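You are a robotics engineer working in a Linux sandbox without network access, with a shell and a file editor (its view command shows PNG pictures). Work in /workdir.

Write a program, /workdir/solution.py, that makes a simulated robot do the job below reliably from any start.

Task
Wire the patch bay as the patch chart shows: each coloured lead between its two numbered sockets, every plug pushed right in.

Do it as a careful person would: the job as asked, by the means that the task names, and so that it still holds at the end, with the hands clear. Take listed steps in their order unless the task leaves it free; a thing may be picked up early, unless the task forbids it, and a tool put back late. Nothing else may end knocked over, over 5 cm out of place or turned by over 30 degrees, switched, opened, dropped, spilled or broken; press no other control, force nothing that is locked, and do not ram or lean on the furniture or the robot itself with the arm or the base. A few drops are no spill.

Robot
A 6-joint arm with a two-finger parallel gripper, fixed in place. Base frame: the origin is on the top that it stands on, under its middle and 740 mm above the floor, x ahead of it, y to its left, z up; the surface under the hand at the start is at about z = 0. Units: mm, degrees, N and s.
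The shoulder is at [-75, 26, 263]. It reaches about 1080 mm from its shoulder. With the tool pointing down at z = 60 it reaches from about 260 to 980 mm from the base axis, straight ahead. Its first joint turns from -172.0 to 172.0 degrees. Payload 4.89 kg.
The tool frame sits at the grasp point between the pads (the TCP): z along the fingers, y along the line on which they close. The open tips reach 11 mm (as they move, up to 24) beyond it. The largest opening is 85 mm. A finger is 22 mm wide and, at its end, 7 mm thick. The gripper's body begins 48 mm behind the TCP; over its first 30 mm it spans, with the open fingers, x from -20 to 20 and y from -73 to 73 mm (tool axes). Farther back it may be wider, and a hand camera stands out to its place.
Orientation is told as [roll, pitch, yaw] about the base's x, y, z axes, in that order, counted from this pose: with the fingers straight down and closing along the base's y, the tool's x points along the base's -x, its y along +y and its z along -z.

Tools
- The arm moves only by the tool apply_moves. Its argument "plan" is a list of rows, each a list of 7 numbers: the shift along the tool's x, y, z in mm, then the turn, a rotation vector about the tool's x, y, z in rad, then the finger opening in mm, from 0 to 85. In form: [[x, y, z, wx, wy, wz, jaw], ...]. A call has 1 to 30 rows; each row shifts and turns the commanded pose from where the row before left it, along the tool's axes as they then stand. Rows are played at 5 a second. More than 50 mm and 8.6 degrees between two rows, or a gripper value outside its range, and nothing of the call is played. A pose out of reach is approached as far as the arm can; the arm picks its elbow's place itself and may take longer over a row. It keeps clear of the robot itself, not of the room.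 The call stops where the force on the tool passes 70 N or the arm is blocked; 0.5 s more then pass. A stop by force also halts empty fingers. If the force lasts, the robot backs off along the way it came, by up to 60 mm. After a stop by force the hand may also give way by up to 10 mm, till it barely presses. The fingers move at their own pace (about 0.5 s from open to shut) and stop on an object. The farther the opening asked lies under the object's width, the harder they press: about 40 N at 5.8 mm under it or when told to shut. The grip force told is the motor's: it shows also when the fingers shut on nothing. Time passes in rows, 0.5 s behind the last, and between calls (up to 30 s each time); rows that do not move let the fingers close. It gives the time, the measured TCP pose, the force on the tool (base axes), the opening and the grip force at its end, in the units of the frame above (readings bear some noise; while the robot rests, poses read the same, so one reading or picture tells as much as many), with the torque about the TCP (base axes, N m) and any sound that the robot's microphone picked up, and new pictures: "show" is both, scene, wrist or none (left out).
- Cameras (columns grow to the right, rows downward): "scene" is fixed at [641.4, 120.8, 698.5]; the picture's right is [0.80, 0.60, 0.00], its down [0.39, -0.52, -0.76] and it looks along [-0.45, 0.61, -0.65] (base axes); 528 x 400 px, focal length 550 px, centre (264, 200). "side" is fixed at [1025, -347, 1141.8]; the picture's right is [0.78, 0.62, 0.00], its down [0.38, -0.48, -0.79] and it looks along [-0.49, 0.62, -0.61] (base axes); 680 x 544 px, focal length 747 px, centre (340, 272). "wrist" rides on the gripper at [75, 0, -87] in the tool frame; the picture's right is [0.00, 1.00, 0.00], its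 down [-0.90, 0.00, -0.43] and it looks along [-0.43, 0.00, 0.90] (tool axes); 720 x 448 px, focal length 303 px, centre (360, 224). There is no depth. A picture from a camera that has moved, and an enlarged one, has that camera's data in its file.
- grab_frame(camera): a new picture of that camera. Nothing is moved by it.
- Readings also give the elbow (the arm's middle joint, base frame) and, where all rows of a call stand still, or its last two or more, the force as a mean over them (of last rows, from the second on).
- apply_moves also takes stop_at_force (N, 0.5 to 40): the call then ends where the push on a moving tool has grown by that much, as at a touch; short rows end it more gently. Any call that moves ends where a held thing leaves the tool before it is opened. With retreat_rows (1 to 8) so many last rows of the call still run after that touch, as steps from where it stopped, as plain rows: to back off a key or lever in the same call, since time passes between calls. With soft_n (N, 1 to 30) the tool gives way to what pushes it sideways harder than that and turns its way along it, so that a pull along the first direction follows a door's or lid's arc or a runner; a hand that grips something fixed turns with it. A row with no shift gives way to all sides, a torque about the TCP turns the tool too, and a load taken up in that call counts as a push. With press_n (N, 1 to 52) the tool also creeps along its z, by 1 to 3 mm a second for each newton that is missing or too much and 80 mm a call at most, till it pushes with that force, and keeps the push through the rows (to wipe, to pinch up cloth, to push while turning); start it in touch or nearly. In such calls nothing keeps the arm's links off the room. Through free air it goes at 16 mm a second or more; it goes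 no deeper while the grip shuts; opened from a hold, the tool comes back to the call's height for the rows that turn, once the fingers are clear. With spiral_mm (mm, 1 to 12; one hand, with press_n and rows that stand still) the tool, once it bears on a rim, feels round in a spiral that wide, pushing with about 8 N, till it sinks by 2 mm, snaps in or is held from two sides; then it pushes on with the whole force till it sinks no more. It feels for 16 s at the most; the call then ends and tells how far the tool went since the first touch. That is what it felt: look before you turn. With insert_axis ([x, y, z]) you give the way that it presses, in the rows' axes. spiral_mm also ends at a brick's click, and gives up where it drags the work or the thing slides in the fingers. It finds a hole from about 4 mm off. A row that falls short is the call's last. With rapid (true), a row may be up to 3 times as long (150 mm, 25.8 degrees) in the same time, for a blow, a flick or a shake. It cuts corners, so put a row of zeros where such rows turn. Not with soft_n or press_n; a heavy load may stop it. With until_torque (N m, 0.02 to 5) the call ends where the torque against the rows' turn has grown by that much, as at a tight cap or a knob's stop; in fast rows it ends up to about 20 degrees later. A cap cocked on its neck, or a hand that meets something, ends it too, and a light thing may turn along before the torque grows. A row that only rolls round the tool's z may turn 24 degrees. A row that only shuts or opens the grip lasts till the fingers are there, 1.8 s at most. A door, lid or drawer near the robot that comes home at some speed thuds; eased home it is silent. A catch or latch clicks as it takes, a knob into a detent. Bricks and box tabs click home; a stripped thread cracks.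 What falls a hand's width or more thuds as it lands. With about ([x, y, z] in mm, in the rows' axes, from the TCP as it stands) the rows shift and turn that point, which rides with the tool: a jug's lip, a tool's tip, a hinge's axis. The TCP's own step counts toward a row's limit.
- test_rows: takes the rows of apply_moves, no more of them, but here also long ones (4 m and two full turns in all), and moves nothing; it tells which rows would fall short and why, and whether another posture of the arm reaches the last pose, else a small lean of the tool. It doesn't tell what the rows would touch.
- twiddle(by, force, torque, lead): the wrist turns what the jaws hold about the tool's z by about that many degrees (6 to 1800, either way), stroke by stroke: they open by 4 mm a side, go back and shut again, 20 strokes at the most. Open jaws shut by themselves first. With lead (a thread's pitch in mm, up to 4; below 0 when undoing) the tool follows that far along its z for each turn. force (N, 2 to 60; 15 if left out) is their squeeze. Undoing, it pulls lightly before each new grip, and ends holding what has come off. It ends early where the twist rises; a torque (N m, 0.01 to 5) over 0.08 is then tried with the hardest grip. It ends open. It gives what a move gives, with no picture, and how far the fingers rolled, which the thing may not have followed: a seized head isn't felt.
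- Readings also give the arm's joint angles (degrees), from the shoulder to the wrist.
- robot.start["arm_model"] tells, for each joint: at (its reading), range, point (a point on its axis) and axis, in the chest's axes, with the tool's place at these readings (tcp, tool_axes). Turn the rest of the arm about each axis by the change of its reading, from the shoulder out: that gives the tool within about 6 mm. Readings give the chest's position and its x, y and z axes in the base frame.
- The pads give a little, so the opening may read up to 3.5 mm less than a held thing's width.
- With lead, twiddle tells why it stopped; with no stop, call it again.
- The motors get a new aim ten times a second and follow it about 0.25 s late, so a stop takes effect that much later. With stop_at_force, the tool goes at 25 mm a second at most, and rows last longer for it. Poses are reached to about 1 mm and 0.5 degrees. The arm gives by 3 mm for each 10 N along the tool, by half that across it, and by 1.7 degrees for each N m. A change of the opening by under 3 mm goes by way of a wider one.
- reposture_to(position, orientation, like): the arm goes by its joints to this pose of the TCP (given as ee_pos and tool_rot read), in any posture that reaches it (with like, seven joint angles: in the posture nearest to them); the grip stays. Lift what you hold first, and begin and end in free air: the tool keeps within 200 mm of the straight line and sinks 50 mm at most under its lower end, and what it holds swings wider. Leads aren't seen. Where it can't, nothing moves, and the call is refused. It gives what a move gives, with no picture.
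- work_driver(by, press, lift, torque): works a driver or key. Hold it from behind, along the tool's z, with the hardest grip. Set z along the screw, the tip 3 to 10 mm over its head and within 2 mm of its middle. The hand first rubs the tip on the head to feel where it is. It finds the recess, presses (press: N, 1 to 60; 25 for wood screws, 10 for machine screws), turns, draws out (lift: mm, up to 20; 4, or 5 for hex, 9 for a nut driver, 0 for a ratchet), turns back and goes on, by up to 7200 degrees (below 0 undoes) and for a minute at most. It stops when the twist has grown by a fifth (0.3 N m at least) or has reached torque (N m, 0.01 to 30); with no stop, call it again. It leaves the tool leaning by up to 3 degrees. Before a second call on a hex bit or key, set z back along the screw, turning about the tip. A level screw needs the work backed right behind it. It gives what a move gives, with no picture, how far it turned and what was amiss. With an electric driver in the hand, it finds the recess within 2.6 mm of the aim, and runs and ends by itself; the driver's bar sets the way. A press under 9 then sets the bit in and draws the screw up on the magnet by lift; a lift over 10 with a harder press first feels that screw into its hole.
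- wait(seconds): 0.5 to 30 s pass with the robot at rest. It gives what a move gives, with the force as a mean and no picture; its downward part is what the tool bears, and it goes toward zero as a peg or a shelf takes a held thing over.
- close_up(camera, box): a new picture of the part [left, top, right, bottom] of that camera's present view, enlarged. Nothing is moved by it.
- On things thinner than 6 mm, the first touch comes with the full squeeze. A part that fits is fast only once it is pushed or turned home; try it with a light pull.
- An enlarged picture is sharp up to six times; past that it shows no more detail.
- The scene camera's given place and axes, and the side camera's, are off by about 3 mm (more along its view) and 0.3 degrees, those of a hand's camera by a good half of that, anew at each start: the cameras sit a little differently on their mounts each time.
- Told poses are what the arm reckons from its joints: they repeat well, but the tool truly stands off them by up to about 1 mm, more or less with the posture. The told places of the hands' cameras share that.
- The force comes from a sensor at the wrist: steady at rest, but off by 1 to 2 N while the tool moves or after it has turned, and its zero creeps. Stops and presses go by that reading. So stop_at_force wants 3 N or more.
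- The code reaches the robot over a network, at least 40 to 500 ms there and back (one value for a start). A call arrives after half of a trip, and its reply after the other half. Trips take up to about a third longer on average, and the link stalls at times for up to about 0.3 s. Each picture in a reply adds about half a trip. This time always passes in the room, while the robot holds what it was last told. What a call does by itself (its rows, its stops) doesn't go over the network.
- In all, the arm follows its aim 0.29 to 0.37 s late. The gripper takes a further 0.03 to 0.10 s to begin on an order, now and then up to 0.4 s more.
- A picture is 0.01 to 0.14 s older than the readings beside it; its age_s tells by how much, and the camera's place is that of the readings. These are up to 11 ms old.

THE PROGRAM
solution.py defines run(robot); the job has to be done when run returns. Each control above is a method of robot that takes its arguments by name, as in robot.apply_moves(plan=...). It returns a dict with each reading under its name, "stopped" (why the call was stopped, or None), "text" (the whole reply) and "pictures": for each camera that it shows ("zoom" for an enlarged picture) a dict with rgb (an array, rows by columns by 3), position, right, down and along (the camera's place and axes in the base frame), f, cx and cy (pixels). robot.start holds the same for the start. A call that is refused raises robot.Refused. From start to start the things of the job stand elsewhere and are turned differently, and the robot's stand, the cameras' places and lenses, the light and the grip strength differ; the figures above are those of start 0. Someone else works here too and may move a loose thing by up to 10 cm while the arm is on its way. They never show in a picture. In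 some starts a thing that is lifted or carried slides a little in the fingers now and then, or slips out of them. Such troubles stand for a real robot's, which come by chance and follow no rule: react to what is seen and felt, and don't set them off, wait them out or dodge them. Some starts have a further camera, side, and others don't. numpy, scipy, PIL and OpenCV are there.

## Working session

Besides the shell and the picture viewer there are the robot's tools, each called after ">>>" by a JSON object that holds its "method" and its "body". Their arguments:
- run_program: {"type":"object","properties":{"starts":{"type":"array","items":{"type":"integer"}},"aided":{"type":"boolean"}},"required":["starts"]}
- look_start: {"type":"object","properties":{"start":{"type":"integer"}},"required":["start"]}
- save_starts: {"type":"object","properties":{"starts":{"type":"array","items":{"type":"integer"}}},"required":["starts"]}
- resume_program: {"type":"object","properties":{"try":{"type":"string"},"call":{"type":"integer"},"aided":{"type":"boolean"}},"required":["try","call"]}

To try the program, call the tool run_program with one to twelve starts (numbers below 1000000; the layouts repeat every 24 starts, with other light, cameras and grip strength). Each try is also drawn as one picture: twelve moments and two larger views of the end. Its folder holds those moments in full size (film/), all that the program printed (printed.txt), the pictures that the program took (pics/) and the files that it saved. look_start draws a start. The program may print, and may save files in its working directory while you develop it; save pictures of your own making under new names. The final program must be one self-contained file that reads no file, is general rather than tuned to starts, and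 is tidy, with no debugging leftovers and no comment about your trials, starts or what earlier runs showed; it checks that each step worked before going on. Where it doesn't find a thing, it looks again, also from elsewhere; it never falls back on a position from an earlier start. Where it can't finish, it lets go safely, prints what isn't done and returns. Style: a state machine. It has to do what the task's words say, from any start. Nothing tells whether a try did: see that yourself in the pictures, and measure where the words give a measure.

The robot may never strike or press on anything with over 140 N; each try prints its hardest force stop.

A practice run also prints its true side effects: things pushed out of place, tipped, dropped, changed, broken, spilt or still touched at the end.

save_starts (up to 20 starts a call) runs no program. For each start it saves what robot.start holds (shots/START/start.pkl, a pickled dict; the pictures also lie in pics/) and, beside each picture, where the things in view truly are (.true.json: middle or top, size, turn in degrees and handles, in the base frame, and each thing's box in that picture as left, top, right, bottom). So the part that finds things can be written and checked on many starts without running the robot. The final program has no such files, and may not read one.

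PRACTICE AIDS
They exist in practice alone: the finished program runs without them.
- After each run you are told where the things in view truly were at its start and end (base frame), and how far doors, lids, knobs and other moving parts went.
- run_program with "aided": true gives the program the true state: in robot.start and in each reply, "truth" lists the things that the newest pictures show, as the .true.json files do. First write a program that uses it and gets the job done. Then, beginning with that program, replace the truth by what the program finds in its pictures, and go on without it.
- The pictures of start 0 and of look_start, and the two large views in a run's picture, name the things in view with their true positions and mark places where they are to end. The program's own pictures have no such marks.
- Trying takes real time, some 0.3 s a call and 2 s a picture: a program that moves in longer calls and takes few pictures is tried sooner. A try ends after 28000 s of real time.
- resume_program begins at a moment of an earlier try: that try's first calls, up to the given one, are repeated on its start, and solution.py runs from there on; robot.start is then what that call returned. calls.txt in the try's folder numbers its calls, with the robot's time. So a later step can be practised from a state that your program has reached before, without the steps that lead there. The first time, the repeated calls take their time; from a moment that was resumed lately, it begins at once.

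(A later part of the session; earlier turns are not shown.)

```bash
cd /workdir && cat parts/30_bay.py parts/40_chart.py parts/50_plugs.py
```

```text
# ---------------------------------------------------------------- the bay

def socket_s(number):
    return (number - (SOCKETS + 1) / 2) * PITCH


class Bay:
    """The bay's place: the middle of its face on the table, and the heading of a plug going in."""

    def __init__(self, x, y, heading):
        self.origin = np.array([x, y, 0.0])
        self.heading = float(wrap(heading))
        self.inward = direction(heading)
        self.axes = np.array([direction(heading - 90), -self.inward, UP]).T

    def world(self, sdz):
        return self.origin + np.asarray(sdz, float) @ self.axes.T

    def local(self, points):
        return (points - self.origin) @ self.axes

    def clearance(self, points):
        """Distance of points from the bay's box; 0 inside it."""
        middle = np.array([0, -BAY_DEPTH / 2, BAY_TOP / 2])
        half = np.array([BAY_HALF_LENGTH, BAY_DEPTH / 2, BAY_TOP / 2])
        return np.linalg.norm(np.maximum(abs(self.local(points) - middle) - half, 0), axis=-1)


def match_label_strip(view, around, span, headings, cell):
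    """Best place for a bright strip on the dark top of the bay: (score up to 1, Bay)."""
    brightness = np.log(cv2.GaussianBlur(view.grey, (0, 0), 0.7) + 8)
    margin = int(220 / cell)
    count = int(span / cell)
    steps = np.arange(-count - margin, count + margin + 1) * cell
    grid = lattice(steps, steps, [BAY_TOP])[:, :, 0]
    best = (-9.0, None)
    for heading in headings:
        frame = Bay(around[0], around[1], heading)
        plan = view.at(brightness, frame.world(grid), float(np.median(brightness)))
        wide, narrow, thin = (cv2.blur(plan, (int(d / cell) | 1, int(s / cell) | 1))
                              for s, d in ((52, 28), (12, 28), (52, 12)))

        def shifted(layer, s, d):
            i, j = margin + round(s / cell), margin + round(d / cell)
            return layer[i:i + 2 * count + 1, j:j + 2 * count + 1]

        score = 0.0
        for s in np.arange(-3, 4) * 56:
            strip = shifted(wide, s, -20)
            behind = np.maximum(shifted(wide, s, -52), shifted(wide, s, -80))
            score = score + np.tanh(1.5 * (strip - behind)) + 0.3 * np.tanh(3 * (strip - shifted(thin, s, 4)))
        for side in (-1, 1):
            score = score + np.tanh(1.5 * (shifted(narrow, side * 188, -20) - shifted(narrow, side * 200, -20)))
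        i, j = np.unravel_index(score.argmax(), score.shape)
        if score[i, j] / 11.1 > best[0]:
            place = frame.world([(i - count) * cell, (j - count) * cell, 0])
            best = (float(score[i, j] / 11.1), Bay(place[0], place[1], heading))
    return best


def search_bay(view, around, span, headings):
    _, rough = match_label_strip(view, around, span, headings, 4.0)
    return match_label_strip(view, rough.origin, 16, rough.heading + np.arange(-3, 3.1, 0.75), 2.0)


@lru_cache(None)
def bay_outline():
    """Bright-to-dark edges of the labels and socket rings: points, outward normals, socket (0: label)."""
    rows = []
    for number in range(1, SOCKETS + 1):
        s = socket_s(number)
        for side in (-1, 1):
            rows += [[s + side * 9, LABEL_BACK, BAY_TOP, 0, -1, 0, 0], [s + side * 10, LABEL_FRONT, BAY_TOP, 0, 1, 0, 0]]
            rows += [[s + side * LABEL_HALF_WIDTH, d, BAY_TOP, side, 0, 0, 0] for d in (-25, -22)]
        for radius, sense, count in ((RING_RADIUS, 1, 20), (HOLE_RADIUS, -1, 8)):
            for a in np.arange(count) * 2 * np.pi / count:
                rows.append([s + radius * np.cos(a), 0, SOCKET_Z + radius * np.sin(a),
                             sense * np.cos(a), 0, sense * np.sin(a), number])
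    rows = np.array(rows, float)
    return rows[:, :3], rows[:, 3:6], rows[:, 6].astype(int)


def bay_edges(view, bay, reach, chosen):
    """The chosen outline points that the view shows: points in the bay's frame, pixels, normals."""
    points, outward, socket = (part[chosen] for part in bay_outline())
    world, outward = bay.world(points), outward @ bay.axes.T
    lines, _, _ = edge_lines(view, world, outward, reach)
    grey = view.sample(view.grey, lines, np.nan)
    inside = np.isfinite(grey).all(1) & (view.at(view.clear, world) > 0.99)
    grey = np.nan_to_num(grey)
    pixels, _ = strongest_edges(lines, -slope_along(grey))
    fall = (np.maximum.accumulate(grey, 1) + 6) / (grey + 6)
    facing = np.where(socket[:, None] > 0, -bay.inward, UP)
    seen = inside & (fall.max(1) > 1.3) & ((unit(view.position - world) * facing).sum(1) > 0.4)
    tangent = unit(view.project(world + np.cross(facing, outward)) - view.project(world))
    return points[seen], pixels[seen], (tangent[:, ::-1] * [1, -1])[seen]


def fit_bay(views, bay, mount=None):
    """Refine the bay's place on its edges, and the camera's mount too if one is given.

    Returns the bay, the mount, and the best share of label edges that one view confirms.
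    """
    is_label = bay_outline()[2] == 0
    x = np.r_[bay.origin[:2], bay.heading, [] if mount is None else mount]
    prior = np.r_[x[:3], 0 * x[3:]]
    spread = [100, 100, 100, 2, 2, 5, 0.3, 0.3, 0.3, 0.4][:len(x)]

    def misses(view, place, edges):
        points, pixels, normals = edges
        return ((view.project(place.world(points)) - pixels) * normals).sum(1)

    def adopt(x):
        for view in views if mount is not None else []:
            view.remount(x[3:])
        return Bay(*x[:3])

    def all_misses(x):
        place = adopt(x)
        return np.concatenate([misses(view, place, edges) for view, edges in zip(views, found)])

    for reach, chosen in ((5.0, is_label), (3.5, slice(None)), (2.5, slice(None)), (2.5, slice(None))):
        found = [bay_edges(view, bay, reach, chosen) for view in views]
        x = robust_fit(all_misses, x, prior, spread, 0.6)
        bay = adopt(x)
    confirmed = max((abs(misses(v, bay, bay_edges(v, bay, 4.0, is_label))) < 1.2).sum() for v in views)
    return bay, (None if mount is None else x[3:]), confirmed / is_label.sum()


# ---------------------------------------------------------------- the chart

def colour_spots(view):
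    """Roundish patches of the chromatic lead colours, as rows of (column, row, radius)."""
    spots = []
    for shares in colour_shares(view.balanced).values():
        mask = (cv2.resize(shares * view.clear, None, fx=2, fy=2) > 0.5).astype(np.uint8)
        depth = cv2.GaussianBlur(cv2.distanceTransform(mask, cv2.DIST_L2, 5), (0, 0), 1.5)
        peaks = (depth >= cv2.dilate(depth, np.ones((17, 17), np.uint8))) & (depth > 2)
        for u, v in cv2.connectedComponentsWithStats(cv2.dilate(peaks.astype(np.uint8), np.ones((7, 7), np.uint8)))[3][1:]:
            spots.append(((u + 0.5) / 2, (v + 0.5) / 2, depth[round(v), round(u)] / 2 + 1.0))
    return np.array(sorted(spots, key=lambda spot: -spot[2])[:90]).reshape(-1, 3)


def dot_rows(spots):
    """Sets of like-sized spots that lie on one line, the largest sets first."""
    rows = set()
    for a, b in itertools.combinations(spots, 2):
        size, along = (a[2] + b[2]) / 2, unit(b[:2] - a[:2])
        offsets = spots[:, :2] - (a[:2] + b[:2]) / 2
        on_line = (abs(offsets @ (along[::-1] * [1, -1])) < 0.45 * size) & (abs(offsets @ along) < 30 * size)
        members = np.flatnonzero(on_line & (abs(np.log(spots[:, 2] / size)) < 0.3))
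        if len(members) >= 7:
            rows.add(tuple(members))
    return [spots[list(row)] for row in sorted(rows, key=len, reverse=True)[:12]]


def read_dot_row(view, dots, rightward):
    """What each socket's dot shows (a colour or None), if these dots lie on the chart's dark band."""
    centre = dots[:, :2].mean(0)
    along = np.linalg.svd(dots[:, :2] - centre)[2][0]
    along = along * np.sign(along @ rightward)
    upward = along[::-1] * [1, -1]
    places = np.sort((dots[:, :2] - centre) @ along)
    spacing = np.median(np.diff(places))
    if spacing < 5:
        return None

    # The band ends where the strip above the dots, which holds the numbers, turns to paper.
    steps = np.linspace(-15, 15, 601) * spacing
    strip = view.sample(view.grey, centre + lattice(steps, np.linspace(0.3, 1.0, 12) * spacing) @ [along, upward])
    between = (steps > places[0]) & (steps < places[-1])
    ink = np.median(strip.min(1)[between])
    below = centre + lattice(steps[between], np.linspace(-2.5, -0.8, 12) * spacing) @ [along, upward]
    paper = np.percentile(view.sample(view.grey, below), 80)
    bright = steps[strip.min(1) > 0.6 * ink + 0.4 * paper]
    if paper < 1.5 * ink or not (bright < places[0]).any() or not (bright > places[-1]).any():
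        return None
    left, right = bright[bright < places[0]].max(), bright[bright > places[-1]].min()

    # The dots divide the band evenly; the one unknown is how much the perspective skews that.
    shares, skews = (np.arange(SOCKETS) + 0.5 + BAND_MARGIN) / (SOCKETS + 2 * BAND_MARGIN), np.exp(np.linspace(-0.5, 0.5, 201))
    layouts = left + (right - left) * shares / (shares + skews[:, None] * (1 - shares))
    misfit = abs(layouts[:, None, :] - places[:, None]).min(2).mean(1)
    if misfit.min() > 0.12 * spacing:
        return None
    patch = lattice([-0.1, 0, 0.1], [-0.1, 0, 0.1]).reshape(-1, 2) * spacing
    rgb = view.sample(view.balanced, centre + layouts[misfit.argmin(), :, None, None] * along + patch).mean(1)
    votes = {name: shares[0] for name, shares in colour_shares(rgb[None]).items()}
    votes["white"] = 0.6 * (rgb.min(1) > 0.55 * ink + 0.45 * paper)
    votes[None] = np.full(SOCKETS, 0.4)
    return [max(votes, key=lambda name: votes[name][k]) for k in range(SOCKETS)]


def read_chart(view, bay):
    """The two socket numbers of each colour, or None if the view does not show them beyond doubt."""
    rightward = (bay.axes[:, 0] @ view.axes)[:2]
    for dots in dot_rows(colour_spots(view)):
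        shown = read_dot_row(view, dots, rightward)
        if shown and all(shown.count(colour) == 2 for colour in COLOURS):
            return {colour: [k + 1 for k in range(SOCKETS) if shown[k] == colour] for colour in COLOURS}
    return None


# ---------------------------------------------------------------- plugs and cables

@dataclass
class Plug:
    colour: str
    front: np.ndarray  # middle of the body's front face
    heading: float
    pitch: float
    score: float = 0.0

    @cached_property
    def axis(self):
        return direction(self.heading, self.pitch)

    def point(self, t):
        return self.front + np.multiply.outer(t, self.axis)

    @property
    def middle(self):
        return self.point(-BODY_LENGTH / 2)

    @property
    def core(self):
        return self.point(np.linspace(-BODY_LENGTH + 3, -3, 6))

    def seen_from(self, view):
        """Rows: along the plug, across it in the picture, and toward the camera."""
        across = unit(np.cross(view.position - self.front, self.axis))
        return np.array([self.axis, across, np.cross(self.axis, across)])


def lead_layers(view, bay):
    """Per lead colour, how much each pixel looks like it; under "any", like any of them."""
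    layers = colour_shares(view.balanced)
    vivid = np.max(list(layers.values()), axis=0)
    whole = view.silhouette(bay.world(lattice([-219, 219], [-103, 3], [0, 65])))
    table = (vivid < 0.2) & (view.clear > 0) & ~whole
    brightness = view.balanced.min(2)
    level = np.percentile(brightness[table], 60) if table.any() else 128.0
    weight = cv2.blur(table.astype(np.float32), (81, 81))
    filler = (cv2.blur(brightness * table, (81, 81)) + 0.01 * level) / (weight + 0.01)
    filled = np.clip(np.where(table, brightness, filler), 0, 255).astype(np.uint8)
    window = int(min(60 * view.focal / view.position[2], 200)) | 1
    ground = np.maximum(cv2.medianBlur(filled, window), 0.6 * level)
    layers["white"] = ramp(brightness / ground, 1.1, 1.3) * (1 - vivid)
    trim = view.silhouette(bay.world(lattice([-219, 219], [-103, 1], [41, 65])),
                           bay.world(lattice([-220, -204], [-103, 3], [0, 65])),
                           bay.world(lattice([204, 220], [-103, 3], [0, 65])))
    layers = {name: (layer * view.clear * ~trim).astype(np.float32) for name, layer in layers.items()}
    layers["any"] = np.max(list(layers.values()), axis=0)
    layers["shown"] = (view.clear * ~trim).astype(np.float32)
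    return layers


def plug_radius(t):
    return np.interp(t, [BOOT_END - 0.1, BOOT_END, SHOULDER_END - 0.1, SHOULDER_END, -BODY_LENGTH, 0, 0.1],
                     [CABLE_RADIUS, 2.8, 4.3, 5.3, BODY_RADIUS, BODY_RADIUS, PIN_RADIUS])


@lru_cache(None)
def plug_pattern():
    """Test points (along, across, weight): positive where a plug shows its colour, negative where not."""
    groups = [(lattice(np.arange(-29, -1, 4.5), [-5.3, -2, 2, 5.3]), 0.8),
              (lattice([-35, -38, -42, -46], [-0.8, 0.8]), 0.2),
              (lattice(np.arange(-27, -2, 6.0), [-9.2, 9.2]), -0.45),
              (lattice([5, 10], [-4, 0, 4]), -0.3),
              (lattice([-37, -41], [-6.5, 6.5]), -0.25)]
    return np.concatenate([np.c_[g.reshape(-1, 2), np.full(g.size // 2, 2 * w / g.size)] for g, w in groups])


def plug_outline(plug, view, flanks=range(-28, 0, 2)):
    """The coloured part's outline as the view sees it: points and normals in plug.seen_from(view) axes."""
    rows = [(t, side * plug_radius(t), 0, 0, side, 0) for side in (-1, 1) for t in (*flanks, -37, -39, -41)]
    along, _, toward = plug.seen_from(view) @ (view.position - plug.front)

    def on_rim(t, y, end):
        ahead = along - t + 1e-6
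        z = -end * np.sign(ahead) * np.sqrt(plug_radius(t) ** 2 - y * y)
        return (t, y, z, *unit(np.sign(ahead) * np.array([-z * toward, y * ahead, z * ahead])))

    for y in np.outer((1.0, 2.5, 3.8, 4.8, 5.6, 6.3), (-1, 1)).flat:
        if along < 0 or abs(y) > PIN_RADIUS:
            rows.append(on_rim(0, y, 1))
        if abs(y) > 4.5:
            rims = [on_rim(t, y, -1) for t in (SHOULDER_END, -BODY_LENGTH) if plug_radius(t) > abs(y)]
            rows.append(min(rims, key=lambda rim: rim[0] - rim[2] * (along + BODY_LENGTH) / toward))
    rows = np.array(rows, float)
    return rows[:, :3], rows[:, 3:]


class Scene:
    """What a few hand-camera views show of the leads."""

    def __init__(self, views, bay):
        self.views, self.bay = views, bay
        self.layers = [lead_layers(view, bay) for view in views]

    def pattern_score(self, colour, fronts, axes, only=None):
        """How well plugs with these fronts and axes match the views that show them, up to 1."""
        along, across, weight = plug_pattern().T
        total, counted = 0.0, 0.0
        for view, layers in zip(self.views, self.layers):
            if only not in (None, view):
                continue
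            sideways = unit(np.cross(view.position - fronts, axes))
            pixels = view.project(fronts[:, None] + along[:, None] * axes[:, None] + across[:, None] * sideways[:, None])
            own, anything = view.sample(layers[colour], pixels), view.sample(layers["any"], pixels)
            shown = ramp(view.sample(layers["shown"], pixels).mean(1), 0.75, 0.95)
            total = total + shown * (np.where(weight > 0, 0.5 * (own + anything), own) @ weight)
            counted = counted + shown
        return total / np.maximum(counted, min(len(self.views), 1.15))

    def guess_plug(self, colour, view, pixel):
        """The best-matching level plug whose body covers a pixel: first in that view, then in height."""
        heading, slide, aside = lattice(np.arange(0, 360, 7.5), np.arange(6, 26, 3.0), [-2.5, 0, 2.5]).reshape(-1, 3).T
        axes = direction(heading, 0 * heading).T
        offsets = axes * slide[:, None] + np.cross(UP, axes) * aside[:, None]
        best = np.argsort(self.pattern_score(colour, view.on_level(pixel, 15.0) + offsets, axes, view))[-16:]
        heights = np.arange(BODY_RADIUS, BAY_TOP + 12, 3.0)
        z, best = np.repeat(heights, len(best)), np.tile(best, len(heights))
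        fronts = view.on_level(pixel, z[:, None]) + offsets[best]
        scores = self.pattern_score(colour, fronts, axes[best]) - 0.0012 * (z - BODY_RADIUS)
        k = scores.argmax()
        return Plug(colour, fronts[k], heading[best[k]], 0.0, scores[k])

    def refine(self, plug):
        """Fit a plug's outline to the edges of its colour in all views."""
        def plug_at(x):
            return Plug(plug.colour, x[:3] + direction(*x[3:]) * BODY_LENGTH / 2, *x[3:])

        def misses(x):
            trial = plug_at(x)
            return np.concatenate([((view.project(trial.front + points @ trial.seen_from(view)) - pixels) * normals).sum(1)
                                   for view, points, pixels, normals in found])

        x = start = np.r_[plug.middle, plug.heading, plug.pitch]
        for reach in (5.0, 3.5, 2.5):
            trial, found = plug_at(x), []
            for view, layers in zip(self.views, self.layers):
                points, outward = plug_outline(trial, view)
                basis = trial.seen_from(view)
                lines, normals, scale = edge_lines(view, trial.front + points @ basis, outward @ basis, reach)
                own, anything = view.sample(layers[plug.colour], lines), view.sample(layers["any"], lines)
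                gap = round(min(20 / reach * max(1.0, 1.5 / np.median(scale)), 14))
                inner, outer = (np.clip(np.arange(41) + k, 0, 40) for k in (-gap, gap))
                fall = ramp(own[:, inner] - own[:, outer], 0.15, 0.6) * (1 - 0.6 * (anything - own)[:, outer])
                contrast = np.linalg.norm(slope_along(view.sample(view.rgb, lines)), axis=2)
                pixels, _ = strongest_edges(lines, fall * contrast)
                seen = (fall.max(1) > 0.35) & (view.sample(layers["shown"], lines).min(1) > 0.5)
                found.append((view, points[seen], pixels[seen], (normals * fall.max(1)[:, None])[seen]))
            x = robust_fit(misses, x, start, [20, 20, 7, 50, 14], 0.7)
        result = plug_at(x)
        result.score = float(self.pattern_score(plug.colour, result.front[None], result.axis[None])[0])
        return result

    def blobs(self, colour):
        """(view, pixel) of every patch of a colour that is thicker than a cable, thickest first."""
        found = []
        for view, layers in zip(self.views, self.layers):
            scale = view.focal / (view.position[2] - 10)
            size = max(1.0, scale / 0.8)
            small = cv2.resize(layers[colour], None, fx=1 / size, fy=1 / size, interpolation=cv2.INTER_AREA)
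            near, far = (cv2.GaussianBlur(small, (0, 0), mm * scale / size) for mm in (5.0, 16.0))
            peaks = (near >= cv2.dilate(near, np.ones((9, 9), np.uint8))) & (near > 0.42) & (far < 0.45)
            found += [(near[v, u], view, (np.array([u, v]) + 0.5) * size) for v, u in np.argwhere(peaks)]
        return [item[1:] for item in sorted(found, key=lambda item: -item[0])]

    def plugs(self, colour, near=None, expected=()):
        """The plugs of a colour, two at most, best first; with near, only those around that point."""
        def consider(guess):
            plug = self.refine(guess) if guess.score > 0.4 else guess
            if plug.score > 0.55 and plug.middle[2] > -3:
                found.append(plug)

        found = []
        for plug in expected:
            consider(replace(plug, score=self.pattern_score(colour, plug.front[None], plug.axis[None])[0]))
        for view, pixel in self.blobs(colour):
            ray = view.rays(pixel)
            s, d, _ = self.bay.local(view.on_level(pixel, 15.0))
            if abs(s) > 520 or d > 400 or d < (-15 if abs(s) < BAY_HALF_LENGTH else -200):
                continue
            if near is not None and np.linalg.norm(np.cross(near - view.position, ray)) > 70:
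                continue
            if all(np.linalg.norm(np.cross(plug.core - view.position, ray), axis=1).min() > 7 for plug in found):
                consider(self.guess_plug(colour, view, pixel))
        kept = []
        for plug in sorted(found, key=lambda p: -p.score):
            if all(np.linalg.norm(other.core - plug.middle, axis=1).min() > 9 for other in kept):
                kept.append(plug)
        return kept[:2]

    def clutter(self, plug):
        """Points, 6 cubic mm each, of whatever other parts of leads lie beside a plug."""
        grid = lattice(np.arange(-42, 8, 2.0), np.outer(np.arange(9.5, 40, 1.5), (-1, 1)).ravel(), np.arange(2, 60, 2.0))
        axes = np.array([direction(plug.heading), direction(plug.heading + 90), UP])
        points = plug.front * [1, 1, 0] + grid.reshape(-1, 3) @ axes
        for view, layers in zip(self.views, self.layers):
            points = points[(view.at(layers["any"], points) > 0.4) | (view.at(layers["shown"], points) < 0.5)]
        votes = [sum(view.at(layers[colour], points) > 0.4 for view, layers in zip(self.views, self.layers)) for colour in COLOURS]
        pins = [other.point(np.arange(0, PIN_LENGTH, 0.5)) + aside * direction(other.heading + 90)
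                for colour in COLOURS for other in self.plugs(colour, plug.middle)
                if np.linalg.norm(other.middle - plug.middle) > 9 for aside in (-2.5, 0, 2.5)]
        return np.concatenate([points[np.max(votes, axis=0) >= 2], *pins])
```

```bash
cd /workdir && cat parts/60_held.py parts/70_plan.py
```

```text
# ---------------------------------------------------------------- the plug in the fingers

def held_plug(colour, hand, seat):
    """The plug in a level-jawed hand. seat: the body's front in the tool frame (3), and its pitch there."""
    return Plug(colour, hand.world(seat[:3]), hand.heading, hand.pitch + seat[3])


def own_colour(view, colour):
    """A layer that is higher on a plug of this colour than on the fingers and the bay, in shade too."""
    rgb = cv2.GaussianBlur(view.balanced, (0, 0), 1.2)
    if colour == "white":
        return 1.5 * np.log(rgb.min(2) + 40)
    pure = cv2.cvtColor(np.float32([[[np.mean(HUES[colour]) % 360, 1, 1]]]), cv2.COLOR_HSV2RGB)[0, 0]
    return 4 * (rgb @ unit(pure - pure.mean())) / (rgb.max(2) + 100)


def held_outline(plug, view):
    """Like plug_outline, without what the pads cover and with the pin."""
    points, outward = plug_outline(plug, view, (-3, -1))
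    pin = [(t, side * PIN_RADIUS, 0, 0, side, 0) for side in (-1, 1) for t in (21, 24, 27)]
    pin += [(PIN_RIM, y, np.sqrt(PIN_RADIUS ** 2 - y * y), *unit(np.array([1, 0.35 * y, 1]))) for y in np.linspace(-2, 2, 9)]
    return np.hsplit(np.concatenate([np.c_[points, outward], pin]), 2)


def gauge_seat(over_top, view, colour, seat, touching=None):
    """Measure how a plug sits in the fingers. Returns the seat and the share of its outline that was found.

    The pin stands out in the view over the bay's dark top, the body in the one before its face.
    touching is the bay, if the pin rests on its face in the latter.
    """
    def outline(x):
        plug = held_plug(colour, view.hand, x)
        return plug.front, plug.seen_from(view), *held_outline(plug, view)

    def misses(x):
        plug = held_plug(colour, view.hand, x)
        edges = ((view.project(plug.front + points @ plug.seen_from(view)) - pixels) * normals).sum(1) + x[4]
        return np.r_[edges[seen], [touching.local(plug.point(PIN_LENGTH))[1]] * 12 if touching else []]

    body, pin = np.minimum(own_colour(over_top, colour), own_colour(view, colour)), own_colour(over_top, "white")
    ray = unit(seat[:3] - view.hand.local(view.position))
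    shifts = lattice(np.arange(-11, 11, 0.5), np.arange(-2, 2.1, 0.5), [-4, 0, 4]).reshape(-1, 3)
    shifts = shifts @ np.array([np.cross(ray, [0, 1, 0]), [0, 1, 0], ray])
    best = (-np.inf, seat)
    for pitch in np.arange(-27, 40, 1.0):
        front, basis, points, outward = outline(np.r_[seat[:3], pitch])
        world = front + points @ basis + (shifts @ view.hand.axes.T)[:, None]
        scores = -0.002 * abs(pitch - seat[3])
        for layer, part in ((body, points[:, 0] <= 0), (pin, points[:, 0] > 0)):
            inner, outer = (view.at(layer, world[:, part] + side * outward[part] @ basis) for side in (-0.5, 0.5))
            scores = scores + np.tanh(3 * (inner - outer)).mean(1)
        if scores.max() > best[0]:
            best = (scores.max(), np.r_[seat[:3] + shifts[scores.argmax()], pitch])

    x = np.r_[best[1], 0.0]  # the fifth unknown: by how many pixels blur swells the outline
    for reach in (1.2, 0.9):
        front, basis, points, outward = outline(x)
        lines, normals, _ = edge_lines(view, front + points @ basis, outward @ basis, reach)
        own = np.where(points[:, :1] > 0, view.sample(pin, lines), view.sample(body, lines))
        pixels, _ = strongest_edges(lines, -slope_along(own))
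        seen = own[:, :20].max(1) - own[:, 21:].min(1) > 0.15
        x = robust_fit(misses, x, np.r_[seat, 0], [2, 2, 1, 10, 2], 0.9)
    return x[:4], float((abs(misses(x)[:seen.sum()]) < 2.5).sum() / len(seen))


def find_ring(view, bay, number, pin):
    """The middle of a socket whose ring shows on both sides of a pin; None if it does not."""
    layer = np.log(cv2.GaussianBlur(view.grey, (0, 0), 1.5) + 10)
    angles = np.radians(np.r_[-55:56:10, 125:236:10])
    spokes = np.c_[np.cos(angles), 0 * angles, np.sin(angles)]
    centre = np.array([socket_s(number), 0, SOCKET_Z])
    for step in (0.5, 0.05):
        centres = centre + lattice(np.arange(-10, 11), [0], np.arange(-14, 15)).reshape(-1, 3) * step
        inner, outer = (view.at(layer, bay.world(centres[:, None] + (RING_RADIUS + side) * spokes)) for side in (-0.5, 0.5))
        beside = abs(centres[:, :1] + RING_RADIUS * spokes[:, 0] - bay.local(pin)[0]) > PIN_RADIUS + 0.7
        scores = (np.tanh(3 * (inner - outer)) * beside).sum(1) / beside.sum(1)
        centre = centres[scores.argmax()]
    return view.on_level(view.project(bay.world(centre)), SOCKET_Z) if scores.max() > 0.4 else None


# ---------------------------------------------------------------- what to move next, and how to grip it

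@dataclass
class Errand:
    """One plug to move: into a socket, or, without one, to a spot on the table."""
    plug: Plug
    socket: int = None
    spot: Plug = None
    lane: float = None  # where along the bay the hanging other plug is set down; None if that one is plugged in


def facing_bay(bay, colour, s, d, z=BODY_RADIUS):
    return Plug(colour, bay.world([s, d, z]), bay.heading, 0.0)


def seated_plug(bay, colour, number):
    return facing_bay(bay, colour, socket_s(number), 0.0, SOCKET_Z)


def socket_of(bay, plug):
    """The socket that a plug's pin is in, or None."""
    s, d, z = bay.local(plug.front)
    number = int(np.clip(round(s / PITCH + (SOCKETS + 1) / 2), 1, SOCKETS))
    inside = abs(s - socket_s(number)) < 5 and d < PIN_LENGTH - 3 and abs(z - SOCKET_Z) < 9
    return number if inside and abs(wrap(plug.heading - bay.heading)) < 15 else None


def lead_path(plugs):
    """A lead seen from above, from tip to tip, its cable taken as a smooth curve of the right length."""
    a, b, steps = plugs[0], plugs[-1], np.arange(PIN_LENGTH, BOOT_END, -6.0)
    u = np.linspace(0, 1, 50)[:, None]
    chord = a.point(BOOT_END) + u * u * (3 - 2 * u) * (b.point(BOOT_END) - a.point(BOOT_END))
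    curves = chord - np.arange(0, 700, 25)[:, None, None] * u * (1 - u) * ((1 - u) * a.axis + u * b.axis)
    lengths = np.linalg.norm(np.diff(curves, axis=1), axis=2).sum(1)
    return np.concatenate([a.point(steps), curves[abs(lengths - CABLE_LENGTH).argmin()], b.point(steps[::-1])])[:, :2]


def trapped(plug, loop):
    """How surely a loose plug, with the start of its cable, lies under a plugged lead's loop: 0 to 1."""
    outline = loop.astype(np.float32)
    depth = [cv2.pointPolygonTest(outline, tuple(map(float, plug.point(t)[:2])), True) + margin
             for t, margin in ((-6, 22), (-29, 22), (-60, 8), (-90, 8))]
    return float(ramp(max(depth), -6, 10))


def burying(loop, plugs):
    """The trouble that a loop makes for a loose lead: little while one plug stays free to pull it out by."""
    caught = [trapped(plug, loop) for plug in plugs] or [0.0]
    return max(caught) + BURIED * 2 * min(caught)


def crowding(plug, paths, spread):
    """How much of other leads lies about a plug's body; 1 is about one cable right through it."""
    gaps = cdist(plug.core[:, :2], np.concatenate(paths)).min(0) if paths else np.array([])
    return float(np.exp(-0.5 * (gaps / spread) ** 2).sum() * 6 / (24 + 2.5 * spread))


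class Planner:
    """Chooses the next errand, so that no loop is laid over a lead that has yet to be picked up."""

    def __init__(self, bay, chart, plugs, home, failures, laid):
        self.bay, self.chart, self.home, self.failures, self.laid = bay, chart, home, failures, laid
        self.loose = {c: [p for p in plugs[c] if home.get(socket_of(bay, p)) != c] for c in COLOURS}
        self.vacant = {c: [n for n in chart[c] if n not in home] for c in COLOURS}
        self.taken = {socket_of(bay, p): p for c in COLOURS for p in self.loose[c]}
        self.paths = {c: lead_path(plugs[c]) for c in COLOURS if plugs[c]}
        self.loops = {c: lead_path([seated_plug(bay, c, n) for n in chart[c]]) for c in COLOURS}

    def others(self, colour):
        return [path for c, path in self.paths.items() if c != colour]

    def awkwardness(self, plug):
        """How hard a plug promises to be to pick up."""
        under = sum(trapped(plug, self.paths[c]) for c in self.paths if not self.vacant[c])
        failed = sum(np.linalg.norm(place - plug.middle) < 12 for place in self.failures)
        near_bay = ramp(-self.bay.clearance(plug.middle), -45, -15)
        return 3 * under + 2 * crowding(plug, self.others(plug.colour), 14) + 2 * near_bay + 4 * failed

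    def lanes(self, plug, s, d):
        """(cost, lane) for setting down the other plug, on its own side, when this one goes to (s, d)."""
        sides = [np.sign((other.middle - plug.middle) @ direction(plug.heading - 90))
                 for other in self.loose[plug.colour] if other is not plug] or [-1, 1]
        for side, offset in itertools.product(sides, range(45, 110, 15)):
            landing = facing_bay(self.bay, plug.colour, s + side * offset, d + LANDING_BEHIND)
            if abs(s + side * offset) < WORK_HALF_LENGTH:
                yield crowding(landing, self.others(plug.colour), 22) + 0.003 * offset, s + side * offset

    def ways_in(self, colour):
        """(cost, errand) for each way of plugging in one more end of a lead."""
        for plug, number in itertools.product(self.loose[colour], self.vacant[colour]):
            if self.taken.get(number, plug) is not plug:
                continue
            cost, s = self.awkwardness(plug), socket_s(number)
            if len(self.vacant[colour]) == 1 or all(socket_of(self.bay, p) for p in self.loose[colour]):
                yield cost, Errand(plug, number)
            elif not any(socket_of(self.bay, p) for p in self.loose[colour] if p is not plug):
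                toward_other = np.mean(self.vacant[colour]) - number
                for extra, lane in self.lanes(plug, s, STANDOFF):
                    yield cost + extra + 3 * ((lane - s) * toward_other < 0), Errand(plug, number, lane=lane)

    def ways_aside(self, colour, needed_by, waiting):
        """(cost, errand) for each way of laying a loose lead clear of another lead's loop."""
        for plug in self.loose[colour]:
            cost = self.awkwardness(plug)
            for s, d in itertools.product(np.arange(-WORK_HALF_LENGTH, WORK_HALF_LENGTH + 1, 15), (STANDOFF + 5, STANDOFF + 35)):
                spot = facing_bay(self.bay, colour, s, d)
                for extra, lane in sorted(self.lanes(plug, s, d))[:1]:
                    ends = [spot, facing_bay(self.bay, colour, lane, d + LANDING_BEHIND)]
                    later = sum(burying(self.loops[c], ends) for c in waiting if c != colour)
                    extra += 2 * crowding(spot, self.others(colour), 18) + burying(self.loops[needed_by], ends)
                    yield cost + extra + 0.05 * later, Errand(plug, spot=spot, lane=lane)

    def harm(self, first, second):
        """The trouble in wiring one lead before another."""
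        lies_on_it = second in self.laid and cdist(self.paths[first], self.paths[second]).min() < 8
        half_done = len(self.vacant[second]) < len(self.vacant[first])
        return burying(self.loops[first], self.loose[second]) + 3 * lies_on_it + 12 * half_done

    def next_errand(self, may_lay_aside):
        ways = {c: min(self.ways_in(c), key=lambda way: way[0], default=None) for c in COLOURS}
        waiting = [c for c in COLOURS if ways[c]]
        if not waiting:
            return None
        harm = {pair: self.harm(*pair) for pair in itertools.permutations(waiting, 2)}

        def total(order):
            return 0.5 * ways[order[0]][0] + sum(harm[first, second] * 0.9 ** order.index(first)
                                                 for first, second in itertools.combinations(order, 2))

        first, *rest = min(itertools.permutations(waiting), key=total)
        if may_lay_aside and len(self.vacant[first]) == 2:
            aside = [way for c in rest if len(self.vacant[c]) == 2 and burying(self.loops[first], self.loose[c]) > BURIED
                     for way in self.ways_aside(c, first, waiting)]
            if aside:
                return min(aside, key=lambda way: way[0])[1]
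        return ways[first][1]


@dataclass
class Grasp:
    cost: float
    pose: Pose
    opening: float
    seat: np.ndarray


def in_the_way(points, opening):
    """How many cables' worth of points (tool frame) the fingers would pinch or land on."""
    height = tip_depth(opening) - points[:, 2]
    beyond = abs(points[:, 1]) - opening / 2
    weight = np.select([beyond < 2.5, beyond < 8.5, (beyond < 15) & (height > 6)], [3.0, 1.5, 0.3])
    return float((weight * (abs(points[:, 0]) < 12.5) * (height > -0.5)).sum() / 100)


def grasps(plug, clutter, lean_pitch, lean_roll):
    """Ways of gripping a plug's body from above, with the camera on the cable's side."""
    axes = tool_axes(plug.heading, plug.pitch + lean_pitch, lean_roll)
    for opening in (19.0, 22.0, 25.0, 30.0):
        tips = np.concatenate(hand_blocks(opening)[:2]).reshape(-1, 3) @ axes.T
        play = opening / 2 - BODY_RADIUS
        for back, depth, aside in itertools.product((14.5, 17.5, 21, 25), (6.5, 3.2), np.linspace(1.5 - play, play - 1.5, 5)):
            position = plug.point(-back) - axes @ [0, aside, tip_depth(2 * BODY_RADIUS) - depth]
            raised = max(0.0, 0.7 - (position + tips)[:, 2].min()) / -axes[2, 2]
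            pose = Pose(position - raised * axes[:, 2], plug.heading, plug.pitch + lean_pitch, lean_roll)
            cost = (in_the_way(pose.local(clutter), opening) + 0.02 * abs(back - 17.5) + 0.12 * (6.5 - depth + raised)
                    + 0.08 * max(0.0, 4.5 - play + abs(aside)) + 0.003 * opening)
            if depth - raised > 1.5:
                yield Grasp(cost, pose, opening, np.r_[pose.local(plug.front) * [1, 0, 1], -lean_pitch])
```

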